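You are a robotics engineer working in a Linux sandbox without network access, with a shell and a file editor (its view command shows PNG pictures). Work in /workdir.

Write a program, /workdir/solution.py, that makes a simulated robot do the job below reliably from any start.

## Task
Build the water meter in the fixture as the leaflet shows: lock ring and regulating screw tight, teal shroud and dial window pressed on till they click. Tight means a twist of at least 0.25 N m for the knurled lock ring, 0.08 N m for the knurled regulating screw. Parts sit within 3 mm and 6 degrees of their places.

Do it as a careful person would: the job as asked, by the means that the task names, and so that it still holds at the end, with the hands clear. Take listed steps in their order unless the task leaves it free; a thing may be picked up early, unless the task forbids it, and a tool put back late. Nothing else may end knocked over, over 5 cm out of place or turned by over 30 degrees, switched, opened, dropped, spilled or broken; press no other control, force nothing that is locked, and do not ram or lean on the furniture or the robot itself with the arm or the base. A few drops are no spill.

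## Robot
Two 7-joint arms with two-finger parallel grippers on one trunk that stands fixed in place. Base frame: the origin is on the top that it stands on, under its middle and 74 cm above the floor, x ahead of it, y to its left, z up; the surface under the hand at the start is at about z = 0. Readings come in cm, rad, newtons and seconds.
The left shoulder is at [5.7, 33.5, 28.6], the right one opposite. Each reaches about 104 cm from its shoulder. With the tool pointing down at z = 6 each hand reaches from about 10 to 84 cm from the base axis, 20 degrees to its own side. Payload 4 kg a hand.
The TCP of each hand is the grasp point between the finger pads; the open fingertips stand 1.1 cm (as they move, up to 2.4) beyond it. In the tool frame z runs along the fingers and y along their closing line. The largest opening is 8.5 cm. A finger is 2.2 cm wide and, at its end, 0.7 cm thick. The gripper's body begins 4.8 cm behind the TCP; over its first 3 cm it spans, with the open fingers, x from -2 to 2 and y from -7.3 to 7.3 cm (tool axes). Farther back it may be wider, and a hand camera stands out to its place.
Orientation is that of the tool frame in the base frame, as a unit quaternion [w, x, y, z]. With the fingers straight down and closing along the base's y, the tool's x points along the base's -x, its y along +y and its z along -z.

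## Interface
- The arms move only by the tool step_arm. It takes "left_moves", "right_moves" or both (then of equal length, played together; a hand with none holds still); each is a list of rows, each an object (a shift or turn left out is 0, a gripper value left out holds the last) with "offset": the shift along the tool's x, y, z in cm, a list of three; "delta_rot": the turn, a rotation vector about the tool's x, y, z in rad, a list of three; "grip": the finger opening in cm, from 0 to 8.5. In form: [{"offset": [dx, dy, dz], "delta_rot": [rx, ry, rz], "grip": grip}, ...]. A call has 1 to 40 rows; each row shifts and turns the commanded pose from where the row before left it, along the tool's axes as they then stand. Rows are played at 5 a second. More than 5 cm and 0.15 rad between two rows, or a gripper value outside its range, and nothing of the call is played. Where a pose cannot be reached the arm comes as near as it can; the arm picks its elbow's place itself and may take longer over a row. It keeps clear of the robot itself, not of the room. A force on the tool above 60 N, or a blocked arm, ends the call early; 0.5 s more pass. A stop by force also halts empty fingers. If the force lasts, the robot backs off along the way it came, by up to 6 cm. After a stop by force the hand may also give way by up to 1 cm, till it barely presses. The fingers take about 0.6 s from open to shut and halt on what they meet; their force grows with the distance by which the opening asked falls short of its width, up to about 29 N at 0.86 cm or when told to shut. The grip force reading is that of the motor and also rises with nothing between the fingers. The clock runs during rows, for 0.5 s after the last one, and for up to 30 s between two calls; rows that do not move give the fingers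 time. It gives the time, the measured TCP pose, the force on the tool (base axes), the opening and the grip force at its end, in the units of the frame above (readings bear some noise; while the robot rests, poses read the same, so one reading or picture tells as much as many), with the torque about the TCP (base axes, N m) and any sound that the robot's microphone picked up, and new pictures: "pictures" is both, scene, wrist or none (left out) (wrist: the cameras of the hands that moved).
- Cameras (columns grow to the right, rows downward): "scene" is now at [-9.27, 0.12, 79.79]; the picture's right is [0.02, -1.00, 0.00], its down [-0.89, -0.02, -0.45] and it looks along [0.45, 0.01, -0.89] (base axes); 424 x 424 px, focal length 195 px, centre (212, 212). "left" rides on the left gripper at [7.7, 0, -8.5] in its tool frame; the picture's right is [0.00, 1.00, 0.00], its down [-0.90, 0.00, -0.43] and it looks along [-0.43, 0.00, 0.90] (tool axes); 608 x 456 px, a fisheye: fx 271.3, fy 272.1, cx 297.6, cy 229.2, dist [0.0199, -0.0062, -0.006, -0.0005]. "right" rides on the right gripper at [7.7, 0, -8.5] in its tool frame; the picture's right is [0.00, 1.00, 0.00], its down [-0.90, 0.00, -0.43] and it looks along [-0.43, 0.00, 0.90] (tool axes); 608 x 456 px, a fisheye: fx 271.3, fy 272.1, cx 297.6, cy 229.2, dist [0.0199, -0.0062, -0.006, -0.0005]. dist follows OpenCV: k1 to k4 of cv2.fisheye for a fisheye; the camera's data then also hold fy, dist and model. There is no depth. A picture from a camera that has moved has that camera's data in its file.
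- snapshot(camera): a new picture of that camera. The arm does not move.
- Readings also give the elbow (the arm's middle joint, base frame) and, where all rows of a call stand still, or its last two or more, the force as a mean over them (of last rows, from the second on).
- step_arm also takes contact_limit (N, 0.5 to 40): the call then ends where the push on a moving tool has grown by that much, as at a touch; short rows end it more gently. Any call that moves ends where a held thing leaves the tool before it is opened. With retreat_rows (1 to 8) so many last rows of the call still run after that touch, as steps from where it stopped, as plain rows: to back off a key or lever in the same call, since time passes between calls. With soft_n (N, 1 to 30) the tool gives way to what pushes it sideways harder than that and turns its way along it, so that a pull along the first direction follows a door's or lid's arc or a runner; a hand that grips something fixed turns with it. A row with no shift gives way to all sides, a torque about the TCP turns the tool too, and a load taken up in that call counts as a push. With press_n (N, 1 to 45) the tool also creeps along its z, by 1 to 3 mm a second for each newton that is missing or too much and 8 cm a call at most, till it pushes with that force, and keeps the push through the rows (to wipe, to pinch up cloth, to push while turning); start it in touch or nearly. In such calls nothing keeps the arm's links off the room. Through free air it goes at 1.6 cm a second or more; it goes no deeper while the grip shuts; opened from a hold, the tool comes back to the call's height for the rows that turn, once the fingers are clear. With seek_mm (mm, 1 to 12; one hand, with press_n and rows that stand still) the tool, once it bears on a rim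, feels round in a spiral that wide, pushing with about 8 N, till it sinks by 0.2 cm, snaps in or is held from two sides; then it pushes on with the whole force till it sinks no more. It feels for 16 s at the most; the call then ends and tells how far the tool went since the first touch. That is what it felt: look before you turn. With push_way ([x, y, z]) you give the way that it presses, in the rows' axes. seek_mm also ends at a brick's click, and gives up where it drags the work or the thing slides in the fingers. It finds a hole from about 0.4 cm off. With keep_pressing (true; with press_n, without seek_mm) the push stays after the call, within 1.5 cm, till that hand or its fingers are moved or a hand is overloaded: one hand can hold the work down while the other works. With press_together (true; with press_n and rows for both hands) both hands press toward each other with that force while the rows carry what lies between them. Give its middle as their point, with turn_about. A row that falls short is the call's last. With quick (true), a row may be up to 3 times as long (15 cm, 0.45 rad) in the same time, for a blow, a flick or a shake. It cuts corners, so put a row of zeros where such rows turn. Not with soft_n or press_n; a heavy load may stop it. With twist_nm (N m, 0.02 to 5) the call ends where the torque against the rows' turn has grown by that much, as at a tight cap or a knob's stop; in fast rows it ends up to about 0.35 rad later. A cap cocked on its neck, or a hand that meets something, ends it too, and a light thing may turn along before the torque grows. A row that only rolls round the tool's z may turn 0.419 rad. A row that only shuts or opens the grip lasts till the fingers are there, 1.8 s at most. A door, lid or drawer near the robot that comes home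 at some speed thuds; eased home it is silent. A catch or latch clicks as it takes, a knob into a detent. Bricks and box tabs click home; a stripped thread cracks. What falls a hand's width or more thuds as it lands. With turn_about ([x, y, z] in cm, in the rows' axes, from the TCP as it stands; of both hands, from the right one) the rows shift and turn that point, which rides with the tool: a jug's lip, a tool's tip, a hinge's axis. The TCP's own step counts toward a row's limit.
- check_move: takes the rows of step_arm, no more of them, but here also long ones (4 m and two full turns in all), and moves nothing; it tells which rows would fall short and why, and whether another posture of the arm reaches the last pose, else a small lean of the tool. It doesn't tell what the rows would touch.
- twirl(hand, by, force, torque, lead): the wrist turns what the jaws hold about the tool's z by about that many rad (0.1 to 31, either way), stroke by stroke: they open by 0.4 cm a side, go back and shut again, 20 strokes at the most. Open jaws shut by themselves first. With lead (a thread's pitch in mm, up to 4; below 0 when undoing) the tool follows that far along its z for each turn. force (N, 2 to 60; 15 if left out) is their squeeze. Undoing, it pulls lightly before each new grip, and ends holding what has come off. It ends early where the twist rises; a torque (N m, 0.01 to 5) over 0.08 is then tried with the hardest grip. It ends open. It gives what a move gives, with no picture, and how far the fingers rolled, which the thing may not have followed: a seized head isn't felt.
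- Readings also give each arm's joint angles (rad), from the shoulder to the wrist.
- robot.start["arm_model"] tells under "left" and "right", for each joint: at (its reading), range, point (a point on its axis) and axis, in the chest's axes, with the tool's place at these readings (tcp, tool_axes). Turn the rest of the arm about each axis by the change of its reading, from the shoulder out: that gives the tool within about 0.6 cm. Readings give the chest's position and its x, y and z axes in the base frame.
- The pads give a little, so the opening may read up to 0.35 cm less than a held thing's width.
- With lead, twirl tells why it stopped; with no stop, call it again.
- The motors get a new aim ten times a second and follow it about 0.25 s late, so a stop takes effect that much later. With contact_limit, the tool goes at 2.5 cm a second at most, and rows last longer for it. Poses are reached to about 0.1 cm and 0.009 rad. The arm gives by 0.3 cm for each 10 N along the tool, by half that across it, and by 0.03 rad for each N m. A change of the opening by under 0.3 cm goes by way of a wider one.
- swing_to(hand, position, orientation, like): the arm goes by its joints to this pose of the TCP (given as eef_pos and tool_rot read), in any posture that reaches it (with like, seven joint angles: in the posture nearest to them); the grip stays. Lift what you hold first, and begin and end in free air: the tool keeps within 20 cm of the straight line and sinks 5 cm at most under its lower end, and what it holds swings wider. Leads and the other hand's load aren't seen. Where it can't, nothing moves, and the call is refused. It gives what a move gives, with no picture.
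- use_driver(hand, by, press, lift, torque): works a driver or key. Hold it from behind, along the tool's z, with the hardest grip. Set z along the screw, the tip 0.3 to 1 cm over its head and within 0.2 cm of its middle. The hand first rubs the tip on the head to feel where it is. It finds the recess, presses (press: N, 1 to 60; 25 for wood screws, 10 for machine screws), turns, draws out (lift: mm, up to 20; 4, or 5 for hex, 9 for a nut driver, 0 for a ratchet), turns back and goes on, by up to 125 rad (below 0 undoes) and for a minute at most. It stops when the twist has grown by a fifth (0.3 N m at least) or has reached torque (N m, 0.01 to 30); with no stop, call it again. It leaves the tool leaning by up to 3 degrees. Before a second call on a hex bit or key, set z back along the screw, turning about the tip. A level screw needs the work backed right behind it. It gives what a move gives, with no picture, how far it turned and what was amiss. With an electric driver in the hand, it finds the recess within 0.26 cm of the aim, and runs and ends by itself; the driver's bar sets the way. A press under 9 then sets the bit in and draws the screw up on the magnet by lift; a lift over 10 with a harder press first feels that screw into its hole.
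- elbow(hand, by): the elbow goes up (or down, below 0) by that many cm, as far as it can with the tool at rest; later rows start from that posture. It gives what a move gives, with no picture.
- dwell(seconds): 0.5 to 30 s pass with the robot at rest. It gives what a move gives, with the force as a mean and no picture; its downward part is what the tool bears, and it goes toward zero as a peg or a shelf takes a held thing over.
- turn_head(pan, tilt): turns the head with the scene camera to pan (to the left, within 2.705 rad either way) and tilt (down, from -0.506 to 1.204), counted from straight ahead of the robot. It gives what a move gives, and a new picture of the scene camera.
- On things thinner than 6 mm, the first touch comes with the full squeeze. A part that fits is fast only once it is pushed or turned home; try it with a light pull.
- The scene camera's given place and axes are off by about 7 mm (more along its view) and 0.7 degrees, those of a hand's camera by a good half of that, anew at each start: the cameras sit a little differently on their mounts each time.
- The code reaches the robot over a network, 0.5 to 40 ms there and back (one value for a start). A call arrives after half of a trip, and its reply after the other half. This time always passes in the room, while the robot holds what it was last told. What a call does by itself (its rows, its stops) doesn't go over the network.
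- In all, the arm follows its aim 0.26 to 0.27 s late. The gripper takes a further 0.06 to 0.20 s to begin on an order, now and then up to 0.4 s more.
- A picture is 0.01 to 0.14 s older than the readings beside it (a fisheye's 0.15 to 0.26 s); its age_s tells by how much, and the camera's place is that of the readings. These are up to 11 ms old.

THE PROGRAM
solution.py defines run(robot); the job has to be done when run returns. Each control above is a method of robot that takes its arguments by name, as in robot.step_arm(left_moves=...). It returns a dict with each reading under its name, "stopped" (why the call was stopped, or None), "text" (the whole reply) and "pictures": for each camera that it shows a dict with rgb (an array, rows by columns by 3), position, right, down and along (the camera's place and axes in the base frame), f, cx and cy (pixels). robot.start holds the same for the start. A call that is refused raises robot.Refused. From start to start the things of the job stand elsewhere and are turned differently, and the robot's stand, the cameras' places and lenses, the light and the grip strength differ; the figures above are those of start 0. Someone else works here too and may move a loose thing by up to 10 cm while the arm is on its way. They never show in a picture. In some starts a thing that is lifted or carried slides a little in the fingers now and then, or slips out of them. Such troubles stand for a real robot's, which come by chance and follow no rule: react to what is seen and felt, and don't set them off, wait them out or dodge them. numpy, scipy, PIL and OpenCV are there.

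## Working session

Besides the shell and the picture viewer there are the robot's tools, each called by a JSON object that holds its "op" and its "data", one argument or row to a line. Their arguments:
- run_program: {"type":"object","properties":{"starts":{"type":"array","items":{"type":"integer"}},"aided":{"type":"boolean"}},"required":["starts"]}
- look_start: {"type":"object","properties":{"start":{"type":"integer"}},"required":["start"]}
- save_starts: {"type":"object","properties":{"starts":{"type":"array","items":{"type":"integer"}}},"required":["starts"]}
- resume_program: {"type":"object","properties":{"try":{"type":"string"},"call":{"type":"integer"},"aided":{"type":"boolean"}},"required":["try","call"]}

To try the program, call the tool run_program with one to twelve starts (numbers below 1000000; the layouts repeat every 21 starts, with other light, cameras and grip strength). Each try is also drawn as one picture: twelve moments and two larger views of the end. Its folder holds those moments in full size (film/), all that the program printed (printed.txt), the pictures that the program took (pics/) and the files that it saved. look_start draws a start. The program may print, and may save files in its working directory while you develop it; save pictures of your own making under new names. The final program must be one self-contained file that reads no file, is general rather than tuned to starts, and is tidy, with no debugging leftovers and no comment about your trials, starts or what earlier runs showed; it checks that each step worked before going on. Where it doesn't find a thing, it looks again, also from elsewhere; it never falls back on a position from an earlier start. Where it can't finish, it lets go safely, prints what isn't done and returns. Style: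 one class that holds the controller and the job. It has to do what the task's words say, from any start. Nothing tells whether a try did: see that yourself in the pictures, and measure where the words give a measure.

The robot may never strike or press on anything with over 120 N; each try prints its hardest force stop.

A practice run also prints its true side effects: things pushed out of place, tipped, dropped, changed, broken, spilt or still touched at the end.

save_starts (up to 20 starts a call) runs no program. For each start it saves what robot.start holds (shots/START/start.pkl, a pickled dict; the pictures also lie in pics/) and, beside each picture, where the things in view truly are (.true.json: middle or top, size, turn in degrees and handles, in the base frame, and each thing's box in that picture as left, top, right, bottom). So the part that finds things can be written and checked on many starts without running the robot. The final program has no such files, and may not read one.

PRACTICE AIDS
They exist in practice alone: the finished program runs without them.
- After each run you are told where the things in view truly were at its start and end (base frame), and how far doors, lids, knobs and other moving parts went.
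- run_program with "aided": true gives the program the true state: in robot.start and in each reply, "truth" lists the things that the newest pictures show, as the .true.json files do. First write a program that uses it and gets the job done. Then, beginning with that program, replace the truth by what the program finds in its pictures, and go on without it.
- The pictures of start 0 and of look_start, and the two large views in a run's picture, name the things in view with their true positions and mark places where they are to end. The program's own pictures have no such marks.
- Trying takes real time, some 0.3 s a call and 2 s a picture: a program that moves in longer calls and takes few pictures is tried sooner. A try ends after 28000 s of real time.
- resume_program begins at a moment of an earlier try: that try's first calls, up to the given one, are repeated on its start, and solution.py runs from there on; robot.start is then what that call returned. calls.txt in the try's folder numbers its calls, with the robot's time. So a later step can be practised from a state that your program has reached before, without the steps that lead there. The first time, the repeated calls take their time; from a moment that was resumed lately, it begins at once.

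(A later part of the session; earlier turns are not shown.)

```bash
cd /workdir; sed -n 900,1335p dev/core.py
```

```text
        self.take_over(hand)
        self.grip(hand, 8.5)
        place, views = self.fixture[0], []
        inward = self.bearing(hand, (place, pointing_down(0))) + np.pi
        for roll, lean, height in ((-0.4, 0, 15), (0, -0.35, 8), (0, 0, 8), (1.05, 0.26, 9), (2.1, 0, 8)):
            poses = [(place + height * UP, pointing_down(inward + INWARD[hand] * roll, share * lean))
                     for share in (1, 0.5, 0)]
            self.travel(hand, min(poses, key=lambda pose: self.strain(hand, pose) > 0.5), below=1)
            views.append(self.look(hand))
        _, rough = self.find_fixture(self.ground(views, place, 18, 0.25, PLATE[2]),
                                     yaw_of(self.fixture[1]) + np.radians(np.arange(-6, 7)))
        fixture, share = self.calibrate(hand, views, rough)
        self.log("fixture", hand, rough[0], fixture[0], share)
        if share < 0.5:
            raise Trouble("the fixture does not look as it should")
        self.fixture = fixture[0] * (1, 1, 0), fixture[1]

    def survey(self, spread=1.0):
        """Looks the whole bench over from above, and notes where the leaflet, the parts and the bare mat are."""
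        targets = [self.fixture[0] + self.fixture[1] @ (spread * u, spread * v, 0)
                   for u, v in ((0, -8), (-26, -8), (-26, 11), (0, 11), (26, 11), (26, -8))]
        stops, views = [stop for stop in (self.viewpoints(target, 34) for target in targets) if stop], []
        for stop in sorted(stops, key=lambda stop: stop[0][1] != self.active):
            self.reach(stop)
            views.append(self.look(self.active))
        score, leaflet = self.find_leaflet(self.ground(views, self.leaflet[0], 30, 0.25, 0.2),
                                           yaw_of(self.leaflet[1]) + np.radians(np.arange(-3, 4)))
        self.log("leaflet", score, leaflet[0] - self.leaflet[0])
        if score > 0.3 and np.linalg.norm(leaflet[0] - self.leaflet[0]) < 4:
            self.leaflet = leaflet
        self.bench = self.ground(views, self.fixture[0], 40, 0.25, 0)
        self.take_stock(views)

    def look_from_two_sides(self, target, hands=HANDS):
        choices = self.viewpoints(target, 14.5, 0.45, hands)
        first = self.reach(choices)
        views = [self.look(self.active)]
        eye = first[0] + first[1] @ CAMERA_IN_TOOL
        apart = [(cost + max(9 - np.linalg.norm(pose[0] + pose[1] @ CAMERA_IN_TOOL - eye), 0), hand, pose)
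                 for cost, hand, pose in choices if hand == self.active]
        self.reach(sorted(apart, key=lambda each: each[0]))
        return views + [self.look(self.active)]

    def spot(self, views, name, near, half):
        """Looks for a part around a place and notes its pose; one that still seems to be there is taken at that."""
        places, score = self.part_map(views, name, near, half, 0.125)
        still = name in self.loose and np.linalg.norm((places - near)[:, :2], axis=1) < 1.0
        for allowed in (still, True):
            best, place, rival = self.best_place(name, places, score * allowed)
            if best > 0.2:
                pose, share = self.locate(views, name, place)
                self.log("spot", name, best, rival, pose[0], share)
                if share > 0.3:
                    self.loose[name] = pose
                    return True
        self.log("not spotted", name, best)
        self.loose.pop(name, None)
        return False

    def seek(self, name, near):
        """Looks for a missing part from above the place where it was last, then all over the bench."""
        self.reach(self.viewpoints(near * (1, 1, 0), 32))
        if not self.spot([self.look(self.active)], name, near, 22):
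            for spread in (1.0, 1.35, 0.7):
                self.survey(spread)
                if name in self.loose:
                    return
            raise Trouble(f"the {name} was not found")

    # ------------------------------------------------------------------ taking and setting down

    def approach(self, name):
        """Hovers over a part, following it if it has been moved; returns the pose for the grasp."""
        for _ in range(5):
            place, axes = self.loose[name]
            if name == "seal":
                views = self.look_from_two_sides(place + 1.5 * UP)
            else:
                grasp = self.reach(self.grasps(name), HOVER)
                views = [self.look(self.active)]
            if not self.spot(views, name, place, 13):
                self.seek(name, place)
                continue
            found, turn = self.loose[name][0], self.loose[name][1] @ axes.T
            if np.linalg.norm(found - place) > 0.8 or np.linalg.norm(rotvec(turn)) > 0.2:
                continue
            if name == "seal":
                self.find_rail(views, found)
                return self.reach(self.grasps(name), HOVER)
            if name == "register":
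                self.loose[name] = found, self.dial_axes(views, found)
            return found + turn @ (grasp[0] - place), turn @ grasp[1]
        raise Trouble(f"the {name} did not stay in one place")

    def pick(self, name):
        """Takes a part, measures how it sits between the fingers and lifts it."""
        part, (place, axes) = PARTS[name], self.approach(name)
        hand, pose = self.active, self.loose[name]
        self.grip(hand, part.width + (0.8 if name == "seal" else 1.2))
        stopped = self.move(hand, (place + 0.5 * UP, axes), stride=0.5, contact_limit=5)
        if not stopped:
            self.trim(hand, (place + 0.5 * UP, axes))
            stopped = self.move(hand, (place, axes), stride=0.1, contact_limit=3)
        if not stopped:
            self.trim(hand, (place, axes))
        if self.pose(hand)[0][2] - place[2] > 0.25:
            raise Trouble(f"the fingers met something on their way down to the {name}")
        self.grip(hand, part.width - 0.5 if name == "seal" else 0)
        self.log("gripped", name, self.width(hand), self.now[hand + "_grasp_force"], self.pose(hand)[0] - place)
        if not -0.42 < self.width(hand) - part.width < 0.25:
            raise Trouble(f"the fingers did not get the {name}")
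        (found, _), share = self.fit_round([self.look(hand)], name, scattered(*pose, 0.15), SLIDING)
        tool = self.pose(hand)
        self.hold = Record(name=name, place=tool[1].T @ (found - tool[0]), axes=axes.T @ pose[1], share=share, slide=0)
        self.log("held", name, self.hold.place, share, found - pose[0])
        del self.loose[name]
        self.go(hand, (place + 2 * UP, axes), stride=0.5)

    def holding(self):
        return self.hold is not None and abs(self.width(self.active) - PARTS[self.hold.name].width) < 0.42

    def check_hold(self):
        """Looks whether the part has slid down between the fingers, and allows for it."""
        view, hold = self.look(self.active), self.hold
        before = self.held()
        guesses = [(before[0] - slide * UP, before[1]) for slide in (0, 0.25, 0.5, 0.75, 1.0)]
        (place, _), share = self.fit_round([view], hold.name, guesses, (0, 0, 0.4, 0, 0, 0))
        slide = before[0][2] - place[2]
        self.log("hold", hold.name, slide, share, hold.share, self.width(self.active))
        if share < 0.5 * hold.share:
            raise Trouble(f"the {hold.name} has shifted between the fingers")
        if slide > 0.2:
            hold.place, hold.slide = hold.place - slide * view.tool[1][2], hold.slide + slide
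        if hold.name == "register":
            hold.axes = view.tool[1].T @ self.dial_axes([view], self.held()[0])

    def carry(self, place, yaw):
        goal = self.carried(place, yaw)
        self.travel(self.active, goal, below=self.pose(self.active)[0][2] - self.held()[0][2] + 0.3, stride=3)

    def release(self):
        """Eases off, opens just enough and rises straight up."""
        hand, (place, axes), self.hold = self.active, self.aim[self.active], None
        self.move(hand, (place + 0.06 * UP, axes))
        self.grip(hand, self.width(hand) + 0.5)
        self.move(hand, (place + 3.5 * UP, axes), stride=0.7)
        self.grip(hand, 8.5)

    def put_down(self):
        """Stands the held part on a bare piece of the mat, where it can be taken from straight above."""
        name, hand, bench = self.hold.name, self.active, self.bench
        size = (8.5 if name == "body" else PARTS[name].radius) + 1.5
        disc = cv2.getStructuringElement(cv2.MORPH_ELLIPSE, (2 * int(size / bench.pitch) + 1,) * 2)
        bare = cv2.erode(((bench.mat > 0.3) * bench.seen).astype(np.uint8), disc, borderValue=0)
        start, found = self.held(), []
        for place in bench.points[::12, ::12][bare[::12, ::12] > 0]:
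            u, v, _ = (place - self.fixture[0]) @ self.fixture[1]
            gap = min([np.linalg.norm(place - other[0]) - PARTS[each].radius for each, other in self.loose.items()] + [99])
            if abs(u) > 30 or abs(v) > 18 or gap < size + 1:
                continue
            upright = min(self.effort(each, (place + 4 * UP, pointing_down(yaw))) for each in HANDS for yaw in (0, 2, 4))
            for turn in np.radians((0, -30, 30, -60, 60, -100, 100)):
                yaw = yaw_of(start[1]) + turn
                cost = self.effort(hand, self.carried(place, yaw)) + 2 * upright + abs(turn) / 4
                found.append((cost + np.linalg.norm(place - start[0]) / 15, place, yaw))
        for cost, place, yaw in sorted(found, key=lambda each: each[0]):
            if cost < np.inf and self.clearance(self.carried(place, yaw), PARTS[name].width + 1.2) > 1.0:
                self.carry(place + 4 * UP, yaw)
                self.move(hand, self.carried(place + 1.2 * UP, yaw), stride=0.5, contact_limit=3)
                self.move(hand, self.carried(place - 0.3 * UP, yaw), stride=0.1, contact_limit=3)
                self.log("put down", name, place, self.held()[0])
                if self.held()[0][2] < 0.9:
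                    self.loose[name] = place, spin(yaw * UP)
                    return self.release()
        raise Trouble(f"there is no room to put the {name} down")

    # ------------------------------------------------------------------ building

    def placing_yaw(self, place):
        """How the held part is to be turned in the meter: the body and the dial as the fixture is,
        the screw with the fingers clear of the meter, the others as suits the arm."""
        name, along, found = self.hold.name, yaw_of(self.fixture[1]), []
        turns = {"body": [0], "screw": np.array([0, np.pi]) - yaw_of(self.hold.axes.T)}.get(name, np.radians(np.arange(-180, 180, 10)))
        for turn in turns:
            sweep = {"lock": 1.2, "screw": SCREW_STROKE / 2}.get(name, 0)
            cost = max(self.effort(self.active, self.carried(place + rise * UP, along + turn + side * sweep))
                       for rise, side in ((0, -1), (0, 1), (4, 0)))
            found.append((cost + 4 * abs(turn) * (name == "register"), along + turn))
        if min(found)[0] == np.inf:
            raise Trouble(f"the arm cannot bring the {name} to the meter this way")
        return min(found)[1]

    def insert(self, middle):
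        """Lowers the held part into the meter, a little to one side or another if it catches.

        The window is let go just short of its catch: once fast, it would pry the shroud loose."""
        name, hand = self.hold.name, self.active
        part = PARTS[name]
        yaw = self.placing_yaw(middle + part.stop * UP)
        self.carry(middle + (max(part.entry, 4.6) + 1.5) * UP, yaw)
        for nudge in NUDGES:
            self.check_hold()
            above = self.carried(middle + (*nudge, max(part.entry, part.stop) + 0.35), yaw)
            lowest = part.stop + 0.08 if name == "window" else part.stop - 0.45 - self.hold.slide
            stopped = self.move(hand, above, stride=0.3, contact_limit=4)
            if not stopped:
                self.trim(hand, above)
                stopped = self.move(hand, self.carried(middle + (*nudge, lowest), yaw), stride=0.1,
                                    contact_limit=8 if name in ("body", "shroud") else 3)
            place = self.held()[0]
            self.log("lowered", name, place - middle - part.stop * UP, self.now[hand + "_force"], self.width(hand))
            if not self.holding():
                raise Trouble(f"the {name} slipped out of the fingers")
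            if not stopped or place[2] < part.stop + (0.45 if name == "seal" else np.clip(0.6 * (part.entry - part.stop), 0.2, 0.35)):
                return
            self.go(hand, self.carried(middle + (max(part.entry, part.stop) + 1.0) * UP, yaw), stride=0.3)
        raise Trouble(f"the {name} does not go in")

    def tighten(self, name):
        """Screws the held part in till its twist has risen well above what the leaflet asks."""
        hand, (place, axes), self.hold = self.active, self.aim[self.active], None
        level = PARTS[name].seat + PARTS[name].tip + 0.15 + tip_reach(PARTS[name].width)
        self.move(hand, (place + 0.04 * UP, axes))
        for stroke in range(5 if name == "lock" else 45):
            if name == "lock":
                stopped = self.call("twirl", hand=hand, by=12, force=20, torque=0.35, lead=1.5)
            else:
                if stroke == 0:
                    self.grip(hand, PARTS[name].width + 0.8)
                back = np.r_[place[:2], level], spin(SCREW_STROKE / 2 * UP) @ axes
                self.go(hand, back)
                self.trim(hand, back)
                stopped = self.call("twirl", hand=hand, by=SCREW_STROKE, force=25, torque=0.13, lead=1.0)
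            self.aim[hand] = self.pose(hand)
            self.log("twirl", name, stroke, self.aim[hand][0] - place, stopped or "going")
            if stopped:
                break
        self.move(hand, (self.aim[hand][0] + 4 * UP, self.aim[hand][1]), stride=1)
        self.grip(hand, 8.5)
        if "torque asked" not in (stopped or ""):
            raise Trouble(f"the {name} did not get tight ({stopped or 'it keeps turning'})")

    def press(self, name, force, across=None):
        """Pushes on a part's rim with both fingertips, set across a direction; returns how proud it then stands."""
        part, hand = PARTS[name], self.active
        inner, outer, top = *part.rings[-1][:2], part.height
        opening = np.clip(inner + outer - 0.7, 0, 3.5 if part.seat < 3.5 else 8.5)
        yaws = np.radians(np.arange(0, 360, 30)) if across is None else across + np.array([-0.5, 0.5]) * np.pi
        poses = [(self.meter + (part.seat + top + tip_reach(opening)) * UP, pointing_down(yaw)) for yaw in yaws]
        place, axes = min(poses, key=lambda pose: self.effort(hand, pose))
        above = place + (self.tower + 2 - part.seat - top) * UP, axes
        self.grip(hand, opening)
        self.travel(hand, above)
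        self.trim(hand, above)
        self.move(hand, (place + max(-0.6, 3.7 - part.seat - top) * UP, axes), stride=0.08, contact_limit=force)
        proud = self.pose(hand)[0][2] - place[2]
        self.go(hand, above, stride=0.4)
        self.grip(hand, 8.5)
        self.log("pressed", name, proud, self.heard)
        return proud

    def click_on(self, name):
        """Presses till the catch has been heard to take, and has not popped loose again during the last press."""
        for force in (10, 10, 15, 22):
            before = len(self.heard)
            if self.press(name, force) < 0.2 and {"snap", "click"} & set(self.heard) and "pop" not in self.heard[before:]:
                return
        raise Trouble(f"the {name} did not click on")

    def refasten(self):
        """A pop tells that a catch has let go. The shroud's takes only when the shroud itself is pushed down."""
        hand, shroud = self.active, PARTS["shroud"]
        place = self.meter + (shroud.seat + shroud.tip + tip_reach(shroud.width)) * UP
        axes = min((pointing_down(yaw) for yaw in np.radians(np.arange(0, 360, 30))), key=lambda axes: self.effort(hand, (place, axes)))
        for _ in range(4):
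            if "pop" not in self.heard:
                return
            self.grip(hand, shroud.width + 1.2)
            self.travel(hand, (place + HOVER * UP, axes))
            self.go(hand, (place, axes), stride=0.4)
            self.trim(hand, (place, axes))
            self.grip(hand, 0)
            self.heard = []
            self.play(hand, [{"offset": [0, 0, 0.07]}] * 5 + [{}, {}, {"grip": shroud.width + 1.2}])
            self.aim[hand] = self.pose(hand)
            self.go(hand, (place + HOVER * UP, axes), stride=0.7)
            self.log("refastened", self.heard)
            self.press("window", 10)
        raise Trouble("the shroud or the window keeps popping loose")

    def colour_share(self, views, name, pose):
        """How much of a part's top, were it at this pose, has the part's colour."""
        (inner, outer, _, top), shares = PARTS[name].rings[-1], []
        for view in views:
            ground = self.ground([view], pose[0] + top * pose[1][:, 2], outer + 0.5, 0.05, pose[0][2] + top)
            radius = np.linalg.norm(ground.points - ground.points.mean((0, 1)), axis=-1)
            shares.append(self.coloured(ground, PARTS[name].colour)[(radius > inner) & (radius < outer) & (ground.seen > 0)])
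        return float(np.mean(np.concatenate(shares + [[0]])))

    def inspect(self, name):
        """The pose of a part in the meter, or None if it is not there. Keeps track of the meter's middle."""
        part = PARTS[name]
        if name == "screw":
            views, around = self.look_at_boss(), []
        else:
            views = self.look_from_two_sides(self.meter + self.tower * UP, [self.active])
            host = [each for each in ("body", "lock", "shroud") if each in self.built + [name]][-1]
            (middle, _), share = self.fit_round(views, host, scattered(self.seat(host), np.eye(3), 0.15), SLIDING)
            self.log("host", host, middle - self.fixture[0], share)
            if share > 0.5:
                self.meter = middle * (1, 1, 0)
            around = [(inner, outer, low + PARTS[each].seat - part.seat, high + PARTS[each].seat - part.seat)
                      for each in self.built for inner, outer, low, high in PARTS[each].rings]
        seat = self.seat(name)
        pose, share = self.fit_round(views, name, scattered(seat, np.eye(3), 0.1), (0.1, 0.1, 0.1, 0.01, 0.01, 0), around)
        self.log("inspect", name, pose[0] - seat, np.degrees(tilt_of(pose[1])), share, self.colour_share(views, name, pose))
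        if name != "seal":
            guesses = [(seat + rise * UP, np.eye(3)) for rise in (0.4, 0.9, 1.6)]
            guesses += [(seat + tilt * part.radius * UP, spin(tilt * np.cross(UP, way)))
                        for tilt in (0.15, 0.4) for way, _ in scattered(np.zeros(3), None, 1)[1:]]
            caught = self.fit_round(views, name, guesses, (0.3, 0.3, 0.4, 0.15, 0.15, 0), around)
            self.log("   or", caught[0][0] - seat, np.degrees(tilt_of(caught[0][1])), caught[1], self.colour_share(views, name, caught[0]))
            if share < (0.65 if name == "screw" else 0.8) * caught[1]:
                pose, share = caught
        return pose if share > 0.5 and self.colour_share(views, name, pose) > 0.25 else None

    def seat(self, name):
        return (self.boss if name == "screw" else self.meter) + PARTS[name].seat * UP

    def settle(self, name):
        """Whether a part is in the meter; one that has caught on an edge gets a light push."""
        for turn in (0, 0.5, -0.5, None):
            pose = self.inspect(name)
            if pose is None:
                return False
            shift, tilt = pose[0] - self.seat(name), tilt_of(pose[1])
            if np.linalg.norm(shift) < 0.3 and (shift[2] < 0.17 and tilt < 0.2 if name == "seal" else tilt < 0.1):
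                return True
            if turn is not None and name not in THREADED:
                self.press(name, 9, np.arctan2(pose[1][1, 2], pose[1][0, 2]) + turn)
        raise Trouble(f"the {name} does not sit right")

    def look_at_boss(self):
        """Two pictures from beyond the boss, where the meter doesn't hide it."""
        target, views = self.boss + 5.4 * UP, []
        for side in (-1, 1):
            wanted = yaw_of(self.fixture[1]) + 0.7 * side
            choices = [(cost + 4 * abs(wrap(yaw_of(pose[1]) - wanted)), hand, pose)
                       for cost, hand, pose in self.viewpoints(target, 19, 0.38)]
            self.reach(sorted(choices, key=lambda each: each[0]))
            views.append(self.look(self.active))
        return views

    def find_boss(self):
        for _ in range(2):
            self.boss = self.meter + self.fixture[1] @ BOSS_PLACE
            place, share = self.fit_boss(self.look_at_boss(), self.boss + PARTS["body"].seat * UP)
            self.log("boss", place - self.boss, share)
            if share > 0.4 and np.linalg.norm((place - self.boss)[:2]) < 0.6:
                self.boss = place * (1, 1, 0)
                return
        raise Trouble("the boss for the screw was not found")

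    def let_go(self):
        """After a mishap: a part still held goes back on the mat, and the hand rises clear."""
        hand = self.active
        if self.holding():
            try:
                self.put_down()
            except Trouble as trouble:
                print(trouble)
        self.hold = None
        self.grip(hand, self.width(hand) + 0.8)
        self.move(hand, (self.aim[hand][0] + HOVER * UP, self.aim[hand][1]), stride=1)
        self.grip(hand, 8.5)

    def bring(self, name):
        """Takes a part into the meter; False after a mishap on the way."""
        try:
            self.pick(name)
            while self.hold.axes[2, 2] > -0.999:
                self.put_down()
                self.pick(name)
            self.insert(self.seat(name) * (1, 1, 0))
            return True
        except Trouble as trouble:
            print(f"Trying again: {trouble}.")
            self.let_go()
            return False

    def install(self, name):
        """One step of the leaflet, begun anew if the part slips or won't go in."""
        self.heard = []
        if name == "screw":
            self.find_boss()
        for _ in range(8):
            if name not in self.loose:
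                self.seek(name, self.pose(self.active)[0])
            if self.bring(name):
                self.tighten(name) if name in THREADED else self.release()
            elif name in self.loose or np.linalg.norm((self.pose(self.active)[0] - self.seat(name))[:2]) > 6:
                continue
            elif name in THREADED or self.inspect(name) is None:
                continue
            self.tower = max(self.tower, PARTS[name].seat + PARTS[name].height)
            if name in SNAPPED:
                self.click_on(name)
            if name in ("window", "screw"):
                self.refasten()
            if self.settle(name):
                return
        raise Trouble(f"the {name} could not be put in")

    def build(self):
        self.find_bench()
        for hand in ("right", "left"):
            self.measure_fixture(hand)
        self.meter = self.fixture[0]
        self.survey()
        for name in PARTS:
            self.install(name)
            self.built.append(name)

    def work(self):
        """Does the job, or as much of it as can be done, and takes the hands clear."""
        try:
            self.build()
            print("The meter is built.")
        except Trouble as trouble:
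            print(f"Stopped: {trouble}. Not built in: {', '.join(name for name in PARTS if name not in self.built) or 'none'}.")
        try:
            if self.active:
                self.let_go()
                self.park(self.active)
        except Trouble as trouble:
            print(f"While withdrawing: {trouble}.")
```

```bash
cd /workdir; cat dev/dbg.py dev/full.py dev/x3.py dev/off.py dev/ed.py dev/show.sh; cat dev/x2.py
```

```text
import pickle, glob, builtins, traceback
np.set_printoptions(precision=2, suppress=True, linewidth=220)
KEY = dict(body='meter body', strainer='strainer', chamber='measuring chamber', impeller='impeller', cover='chamber cover', seal='seal ring', plate='sealing plate', shield='shield ring', lock='lock ring', register='register', shroud='shroud', window='window', screw='screw', leaflet='leaflet')
def note(*a, **k):
    with open('log.txt', 'a') as f: builtins.print(*a, file=f, **k)
def print(*a, **k):
    note('PRINT', *a); builtins.print(*[str(x)[:110] for x in a])
class Proxy:
    def __init__(self, robot): self._r = robot; self.calls = 0; self.truth = {}; self.start = robot.start; self.Refused = robot.Refused; self.absorb(robot.start)
    def absorb(self, r):
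        for t in r.get('truth') or []:
            for k, v in KEY.items():
                if v in t['name']: self.truth[k] = t
    def __getattr__(self, name):
        f = getattr(self._r, name)
        def call(**k):
            self.calls += 1; r = f(**k); self.absorb(r)
            extra = [l for l in r['text'].split('\n') if l and 'joints allow' not in l and not l.startswith(('time', 'left_', 'right_', 'chest', 'head', 'stopped', 'every row', 'stops so far', 'hardest', 'fingers rolled', 'strokes'))]
            if extra and name != 'snapshot': note('   >>', self.calls, name, extra)
            return r
        return call
class Dbg(MeterBuilder):
    count = 0
    def __init__(self, robot):
        super().__init__(Proxy(robot))
    @property
    def truth(self): return self.robot.truth
    def log(self, *words):
        note(f"[{self.now['time']:.0f} #{self.robot.calls}]", *[(round(float(w), 3) if isinstance(w, (float, np.floating)) else w[:70] if isinstance(w, str) and w.startswith('stopped') else w) for w in words])
    tag = ''
    def look(self, camera):
        import sys
        v = super().look(camera); self.count += 1
        f = sys._getframe(1); why = f.f_code.co_name
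        if why == 'look_from_two_sides': why = f.f_back.f_code.co_name
        d = dict(vars(v)); d['rgb'] = cv2.imencode('.jpg', d['rgb'].astype(np.uint8), [cv2.IMWRITE_JPEG_QUALITY, 98, cv2.IMWRITE_JPEG_SAMPLING_FACTOR, cv2.IMWRITE_JPEG_SAMPLING_FACTOR_444])[1]
        state = {k: v for k, v in vars(self).items() if k not in ('robot', 'now', 'bench')}
        pickle.dump(dict(view=d, mount=self.mount, truth=dict(self.truth), fixture=self.fixture, leaflet=self.leaflet, state=state), open(f'v{self.count:03d}_{self.tag}_{why}.pkl', 'wb'))
        return v
    def install(self, name):
        self.tag = name; self.checkpoint(name)
        super().install(name)
        t = self.truth.get(name)
        if t: note('TRUTH', name, np.array(t['centre'][:2]) - self.fixture[0][:2], t['foot_top_z'], t['tilt'], t['yaw'])
    def let_go(self):
        name = self.hold.name if self.hold and not self.holding() else None; at = self.pose(self.active)[0]; held = self.held()[0] if name else None
        super().let_go()
        if name:
            r = self.robot._r.start.get('truth')
            if r:
                self.robot.snapshot(camera='scene'); self.robot.snapshot(camera=self.active); t = self.truth[name]
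                note('DROPPED', name, 'from', held, 'rel meter', held - self.meter, 'to', t['centre'], t['foot_top_z'], 'tilt', t['tilt'])
    def checkpoint(self, tag):
        d = {k: v for k, v in vars(self).items() if k not in ('robot', 'now')}
        if self.bench is not None and getattr(Dbg, 'saved', None) is not self.bench:
            Dbg.saved = self.bench; pickle.dump(Record(pitch=self.bench.pitch, points=self.bench.points.astype(np.float32), mat=self.bench.mat.astype(np.float16), seen=self.bench.seen.astype(np.uint8)), open('bench.pkl', 'wb'))
        d['bench'] = None
        pickle.dump((d, self.robot.calls, self.robot.truth, {k: v for k, v in self.robot.start.items() if k != 'pictures'}), open(f'state_{tag}.pkl', 'wb'))
        note('CHECKPOINT', tag, self.robot.calls)
    def restore(self, run, tag):
        d, self.robot.calls, self.robot.truth, self.robot.start = pickle.load(open(glob.glob(f'/workdir/runs/{run}*/state_{tag}.pkl')[0], 'rb'))
        vars(self).update(d); self.bench = pickle.load(open(glob.glob(f'/workdir/runs/{run}*/bench.pkl')[0], 'rb'))
    def restore_view(self, run, number, calls):
        self.restore(run, 'body'); d = pickle.load(open(glob.glob(f'/workdir/runs/{run}*/v{number:03d}_*.pkl')[0], 'rb'))
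        vars(self).update(d['state']); self.robot.truth = d['truth']; self.robot.calls = calls; self.aim = {h: self.pose(h) for h in HANDS}
    def tell(self, *names):
        self.robot.snapshot(camera=self.active)
        for name in names:
            t = self.truth[name]; print('TRUTH', name, np.array(t['centre'][:2]) - self.fixture[0][:2], t['foot_top_z'], t['tilt'], t['yaw'])
def run(robot):
    import time
    b = Dbg(robot); t0 = time.time()
    try: b.work()
    except Exception as e:
        note(traceback.format_exc()); print('FAILED', repr(e))
    print('built', len(b.built), 'time', b.now['time'], 'real', round(time.time() - t0), 'cpu', round(time.process_time()))
def toss(b, name, rng, low=0.25):
    hand = b.active; part = PARTS[name]
    place = (b.meter + b.fixture[1] @ BOSS_PLACE if name == 'screw' else b.meter) + (max(part.entry, 4.6) + 1.5) * UP
    yaw = b.placing_yaw(place) if b.hold.axes[2, 2] < -0.999 else yaw_of(b.held()[1])
    rows = b.rows(b.aim[hand], b.route(hand, b.carried(place, yaw), b.pose(hand)[0][2] - b.held()[0][2] + 0.3), 3)
    k = min(int(len(rows) * rng.uniform(low, 1.05)), len(rows) - 1); rows[k]['grip'] = min(b.width(hand) + 1.5, 8.5)
    b.play(hand, rows[:k + 5][:40]); b.aim[hand] = b.pose(hand)
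    return k / len(rows)
def run(robot):
    b = Dbg(robot); rng = np.random.default_rng(int(abs(robot.start['left_eef_pos'][0] * 1000) + robot.start['pictures']['scene']['rgb'].sum()))
    b.find_bench()
    for hand in ('right', 'left'): b.measure_fixture(hand)
    b.meter = b.fixture[0]; b.survey()
    names = list(PARTS)[1:]; rng.shuffle(names); names = ['impeller', 'screw'] + [n for n in names if n not in ('impeller', 'screw')]
    if rng.random() < 0.35: names = ['body'] + names
    else:
        for n in ('body', 'strainer', 'chamber')[:rng.choice([1, 3])]: b.install(n); b.built.append(n)
    for name in [n for n in names if n not in b.built][:8]:
        b.tag = name
        try:
            start = b.loose[name][0]; b.pick(name); f = toss(b, name, rng, 0.35); stop = b.pose(b.active)[0]; b.hold = None; MeterBuilder.let_go(b)
            b.trail = (start, stop); b.tag = name + '_fallen'
            b.reach(b.viewpoints((start + 2 * stop) / 3 * (1, 1, 0), 32)); b.look(b.active); t = b.truth[name]; c = np.array(t['centre'])
            choices = b.viewpoints(c + rng.normal(0, .5, 3), 20 + 6 * (name == 'body'), 0.4); eyes = []
            for k in range(3):
                pose = b.reach(sorted([(cost + sum(max(12 - np.linalg.norm(p[0] + p[1] @ CAMERA_IN_TOOL - e), 0) for e in eyes), h, p) for cost, h, p in choices if not eyes or h == b.active], key=lambda x: x[0]))
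                eyes.append(pose[0] + pose[1] @ CAMERA_IN_TOOL); b.look(b.active)
            t = b.truth[name]; c = np.array(t['centre'])
            note('FELL', name, round(f, 2), ((c - b.fixture[0]) @ b.fixture[1]).round(1), 'tilt', t['tilt'])
            b.loose[name] = c - PARTS[name].height / 2 * UP, spin(np.radians(t['yaw']) * UP)
            if np.linalg.norm((c - b.meter)[:2]) < 5: b.tower = max(b.tower, t['foot_top_z'][1])
        except Exception as e:
            note(traceback.format_exc()); b.hold = None
            try: MeterBuilder.let_go(b)
            except Trouble: break
import sys, pickle, glob, numpy as np, cv2
sys.path.insert(0, '/workdir/dev')
from core import *
np.set_printoptions(precision=3, suppress=True, linewidth=200)
def load(run, *pats):
    out = []
    for p in pats:
        for f in sorted(glob.glob(f'/workdir/runs/{run}*/v*{p}*.pkl')):
            d = pickle.load(open(f, 'rb')); v = Record(**d['view']); v.rgb = (v.rgb if v.rgb.ndim == 3 else cv2.imdecode(v.rgb, 1)).astype(np.float32); v.state = d.get("state"); v.truth = d['truth']; v.file = f; v.mount = d['mount']; out.append(v)
    return out
def builder(view):
    b = MeterBuilder.__new__(MeterBuilder); b.mount = view.mount; vars(b).update(view.state or {}); return b
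def rectify(b, v, origin, A, w, h, res):
    u, w_ = np.meshgrid((np.arange(int(w*res))+.5)/res - w/2, (np.arange(int(h*res))+.5)/res - h/2)
    P = origin + u[..., None]*A[:, 0] - w_[..., None]*A[:, 1]
    uv = b.project(v, P).astype(np.float32)
    return np.clip(cv2.remap(v.rgb, uv[..., 0], uv[..., 1], cv2.INTER_CUBIC), 0, 255).astype(np.uint8)
def grid(ims, n, out):
    ims = list(ims)
    while len(ims) % n: ims.append(np.zeros_like(ims[0]))
    cv2.imwrite(out, np.vstack([np.hstack(ims[i:i+n]) for i in range(0, len(ims), n)])[..., ::-1])
def zoom(b, v, centre, half, size=480, points=None):
    c = b.project(v, centre); k = size / 2 / half
    M = np.array([[k, 0, size / 2 - k * c[0]], [0, k, size / 2 - k * c[1]]])
    im = np.clip(cv2.warpAffine(v.rgb, M, (size, size), flags=cv2.INTER_CUBIC), 0, 255).astype(np.uint8)
    if points is not None:
        for q in b.project(v, points): cv2.circle(im, tuple(np.round((M @ [*q, 1]) * 4).astype(int)), 5, (255, 0, 255), -1, cv2.LINE_AA, 2)
    cv2.putText(im, v.file.split('/')[-1][:-4], (5, 20), 0, .6, (255, 255, 0), 2)
    return im
class Ed:
    def __init__(self, path='/workdir/dev/core.py'): self.path = path; self.s = open(path).read()
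    def rep(self, a, b):
        assert self.s.count(a) == 1, (self.s.count(a), a); self.s = self.s.replace(a, b)
    def between(self, a, b, new):
        i = self.s.index(a); j = self.s.index(b, i + 1) if b else len(self.s); self.s = self.s[:i] + new + self.s[j:]
    def method(self, name, new):
        import re
        m = re.search(r'(    @staticmethod\n)?    def %s\(' % name, self.s); i = m.start()
        n = re.compile(r'\n\n(    @staticmethod|    def |    # ---|\ndef )').search(self.s, m.end())
        self.s = self.s[:i] + new.strip('\n') + (self.s[n.start():] if n else '\n')
    def save(self): open(self.path, 'w').write(self.s)
# usage: show.sh run-prefix [grep pattern] [width]
for R in /workdir/runs/$1*; do echo "=== $(basename $R)"; grep -v " move \| trim \|stock" $R/log.txt | grep -E "${2:-.}" | sed 's/  */ /g; s/\[ /[/g; s/ \]/]/g' | cut -c1-${3:-170}; done
def run(robot):
    b = Dbg(robot); b.restore('031_start44', 'screw'); b.aim = {h: b.pose(h) for h in HANDS}; hand = b.active; b.heard = []
    part = PARTS['shroud']
    R = min((pointing_down(y) for y in np.radians(np.arange(0, 360, 30))), key=lambda R: b.effort(hand, (b.meter + 11 * UP, R)))
    P = b.meter + (part.seat + part.tip + tip_reach(part.width)) * UP
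    def tell(): b.tell('window', 'shroud')
    b.grip(hand, 7.2); b.travel(hand, (P + 4 * UP, R)); b.trim(hand, (P + 4 * UP, R)); b.move(hand, (P, R), stride=0.3); b.trim(hand, (P, R))
    b.grip(hand, 0); print(b.width(hand))
    for k in range(8):
        b.play(hand, [{'offset': [0, 0, 0.08]}, {}, {}]); print('down', round(b.pose(hand)[0][2] - P[2], 2), b.now[hand + '_force'], b.heard)
    tell()
    b.play(hand, [{'offset': [0, 0, -0.1]}] * 12 + [{}, {}]); print('up', round(b.pose(hand)[0][2] - P[2], 2), b.now[hand + '_force'], b.heard); tell()
    for k in range(10):
        b.play(hand, [{'offset': [0, 0, 0.1]}, {}, {}]); print('down', round(b.pose(hand)[0][2] - P[2], 2), b.now[hand + '_force'], b.heard)
    tell()
```

```bash
cd /workdir; for R in runs/036_*; do echo "== $R"; grep -E "FELL|Trouble|PRINT" $R/log.txt | sed 's/  */ /g' | cut -c1-150; done
```

```text
== runs/036_start22
FELL impeller 0.77 [ 0.6 19.9 1.4] tilt 0
FELL screw 0.81 [-0.8 0.5 2.6] tilt 44
FELL lock 0.94 [ 0. -0. 5.5] tilt 0
FELL shroud 0.57 [16. -1.6 1.6] tilt 4
FELL cover 0.31 [-13.7 11.4 0.7] tilt 0
FELL window 0.93 [-0.1 -0. 7.1] tilt 5
FELL register 0.9 [ 0.7 -0.3 9.2] tilt 5
 raise Trouble("no arm gets there")
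<run_path>.Trouble: no arm gets there
== runs/036_start44
PRINT Trying again: the body does not go in.
PRINT there is no room to put the body down
FELL impeller 0.8 [-6.9 17.8 1. ] tilt 117
FELL screw 0.88 [-1.3 12. 0.9] tilt 180
FELL plate 0.89 [0. 0.1 4.6] tilt 15
FELL shield 0.33 [15.6 -3. 0.5] tilt 0
FELL cover 0.9 [ 0.3 -0.1 5.9] tilt 15
FELL seal 0.52 [-11.7 6.3 0.2] tilt 0
FELL register 0.9 [ -2.2 -14.9 1.6] tilt 180
FELL shroud 0.33 [22. -0.8 1.4] tilt 0
== runs/036_start46
FELL body 0.85 [-0.4 5. 3.3] tilt 22
FELL impeller 0.38 [-16.3 14.8 1. ] tilt 117
FELL screw 0.62 [ 4.5 10.1 0.9] tilt 180
FELL plate 0.78 [-1.5 -6.1 0.7] tilt 180
FELL shroud 0.85 [-3.4 -3.1 2.6] tilt 176
FELL shield 0.55 [10.4 -8.7 0.5] tilt 0
FELL chamber 0.38 [-16.5 5.5 0.9] tilt 0
FELL register 0.55 [7.4 1.9 2.6] tilt 0
== runs/036_start48
FELL impeller 0.67 [-16.4 2.1 1.4] tilt 0
FELL screw 0.81 [0.6 0.1 2.7] tilt 68
FELL register 0.89 [-0.1 -0.1 5. ] tilt 5
FELL shield 0.45 [13.7 -7. 2. ] tilt 90
FELL window 0.93 [-0.5 -1.4 7.2] tilt 5
FELL seal 0.94 [-3.2 -2.6 3.2] tilt 57
FELL lock 0.47 [15.2 0.9 1.3] tilt 7
FELL plate 0.38 [11.4 -2.3 1.2] tilt 13
== runs/036_start51
FELL impeller 0.6 [-12.9 6.6 1.4] tilt 0
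FELL screw 0.94 [-6.1 -0.1 5. ] tilt 0
FELL seal 0.64 [-8.7 3.5 1. ] tilt 8
FELL cover 0.78 [-0.3 0.3 3.9] tilt 15
FELL shroud 0.62 [10. 7.3 1.9] tilt 10
FELL plate 0.55 [ 4.8 -6. 1.3] tilt 15
FELL lock 0.53 [16.3 -0. 1.1] tilt 0
FELL shield 0.92 [-0. -0.4 4.1] tilt 9
== runs/036_start55
FELL body 0.38 [-14.8 -8.7 1.8] tilt 0
FELL impeller 0.54 [-7.6 0.5 2.1] tilt 121
FELL screw 0.69 [2.2 4. 1.9] tilt 90
FELL lock 0.87 [-3.2 -2.6 2.1] tilt 180
FELL window 0.89 [ 0.1 -0.2 2.8] tilt 34
FELL strainer 0.44 [-0.7 7.6 0.9] tilt 180
FELL shield 0.77 [ 5.2 -3.1 2.7] tilt 39
FELL register 0.91 [ 2.2 10.6 1.6] tilt 180
== runs/036_start56
FELL impeller 0.4 [-20.2 4.9 1.4] tilt 0
FELL screw 0.88 [1.3 8.6 0.9] tilt 180
FELL plate 0.55 [ 5.7 -7.2 0.7] tilt 0
FELL cover 0.45 [-8. 8.7 0.7] tilt 0
FELL seal 0.7 [-7.6 4.1 1. ] tilt 20
FELL window 0.36 [9.8 8.8 0.7] tilt 0
FELL lock 0.53 [20.2 -7.8 1.1] tilt 180
FELL register 0.56 [-23.2 18.4 2.5] tilt 90
== runs/036_start57
FELL impeller 0.46 [-13.2 4.2 1.4] tilt 0
FELL screw 0.56 [5.6 7.2 0.9] tilt 180
FELL register 0.36 [13.4 13.9 1.6] tilt 180
FELL plate 0.91 [-0.1 0. 4.6] tilt 15
FELL shield 0.82 [-0.1 0. 4.2] tilt 0
FELL seal 0.5 [-16.3 6.7 0.2] tilt 0
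FELL cover 0.56 [-1.8 5.7 1.3] tilt 25
FELL shroud 0.62 [9.5 0.5 3. ] tilt 40
```

```bash
cd /workdir; bash dev/show.sh 036_start44 . 200 | head -60
```

```text
=== 036_start44
[16 #7] bench 0.609 [23.75 -0.25 0.] -1.536 [0.2558322846889496, 0.7261006832122803] [42.98 2.72 0.] -1.571
[41 #24] calibrated right [-0.03 -0.12 0.23] [0.15 -0.07 -0.21] [22.52 0.02 -0.08 -1.57 0.17] 0.188
[41 #24] fixture right [22.38 -0.12 0.] [22.52 0.02 -0.08] 0.984
[71 #41] calibrated left [-0.07 0.49 -0.67] [-0.45 -0.01 0.46] [22.52 0.01 -0.01 -1.57 -0.02] 0.194
[71 #41] fixture left [22.64 -0.35 0.] [22.52 0.01 -0.01] 0.974
[107 #66] leaflet 0.709 [-0.62 0.12 0.]
[107 #66] boss ends [0.34, 0.75]
[107 #66] rail 0.468 [36.89 29.1 0.]
CHECKPOINT body 66
[131 #70] boss ends [0.37, 0.68]
[131 #70] spot body 0.69 0.0 [19.36 24.96 0.] 0.777
[142 #79] gripped body 6.08 24.4 [-0.01 -0.02 0.09]
[143 #81] held body [0.05 0.01 3.88] 0.692 [0.01 0.04 0.]
[149 #85] hold body 0.038 0.665 0.692 6.03
[158 #90] lowered body [-0.07 0.01 0.95] [-0.1, -0.1, -2.4] 6.03
[161 #93] hold body 0.033 0.626 0.692 6.03
[166 #95] lowered body [-0.01 0.06 1.05] [-0.6, 0.1, -2.2] 6.03
[170 #98] hold body 0.04 0.587 0.692 6.03
[175 #100] lowered body [0.03 -0.03 0.99] [-0.3, -0.4, -2.7] 6.03
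[178 #103] hold body 0.08 0.717 0.692 6.03
[186 #108] lowered body [-0.06 -0.04 1.05] [0.8, 2.1, -5.0] 6.03
[190 #111] hold body 0.088 0.711 0.692 6.03
[197 #115] lowered body [0.01 -0.01 1.01] [0.3, -0.7, -4.8] 6.03
[200 #118] hold body 0.079 0.721 0.692 6.03
[206 #121] lowered body [0. -0.03 0.97] [0.4, -0.4, -2.8] 6.03
PRINT Trying again: the body does not go in.
PRINT there is no room to put the body down
[223 #133] host body [0.06 0.04 1.] 0.454
[223 #133] inspect body [0.05 -0.01 0.06] 0.087 0.588 0.73
[223 #133] or [-0. 0. 0.32] 0.32 0.251 0.51
[236 #141] host body [0.06 0.01 1.] 0.79
[236 #141] inspect body [-0. -0.02 -0.] 0.284 0.801 0.91
[236 #141] or [0.01 -0.01 0.08] 0.582 0.594 0.855
TRUTH body [0.08 -0.01] [1.0, 4.6] 0 -90.0
CHECKPOINT strainer 141
[249 #146] spot strainer 0.771 0.0 [28.29 14.68 0.] 0.823
[258 #153] gripped strainer 4.26 25.0 [0.06 -0.04 -0.02]
[259 #155] held strainer [-0.03 -0. 3.65] 0.664 [0.06 -0. 0.]
[264 #159] hold strainer -0.032 0.581 0.664 4.26
[269 #162] lowered strainer [0.03 -0. 0.05] [-0.5, 0.6, 0.9] 4.26
[281 #174] host body [0.06 -0.02 1.] 0.729
[281 #174] inspect strainer [0.02 -0.03 0.05] 0.453 0.708 0.656
[281 #174] or [0.01 0.05 0.52] 12.923 0.618 0.292
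TRUTH strainer [0.08 -0.01] [1.5, 3.3] 0 -106.0
CHECKPOINT chamber 174
[285 #178] spot chamber 0.66 0.0 [29.71 22.1 0.] 0.73
[294 #184] gripped chamber 3.68 24.6 [0.01 -0.02 0.01]
[295 #186] held chamber [-0.06 -0.02 3.74] 0.682 [-0.01 0.05 0.]
[300 #190] hold chamber -0.024 0.735 0.682 3.68
[308 #195] lowered chamber [-0.01 -0.01 -0.02] [0.6, 0.1, 0.8] 3.68
[320 #207] host body [0.05 -0.02 1.] 0.718
[320 #207] inspect chamber [-0.02 -0.03 0.08] 0.057 0.778 0.736
[320 #207] or [-0. -0.01 0.1] 0.852 0.763 0.733
TRUTH chamber [0.08 -0.01] [1.5, 3.3] 0 -124.0
[335 #212] spot impeller 0.669 0.0 [28.82 30.95 0.] 0.792
[338 #216] spot impeller 0.654 0.0 [28.81 30.94 0.] 0.815
[349 #226] gripped impeller 0.99 24.1 [-0.08 0.07 0.06]
[350 #228] held impeller [-0.09 0.01 4.3] 0.81 [-0.06 -0.01 0.]
FELL impeller 0.8 [-6.9 17.8 1.] tilt 117
```

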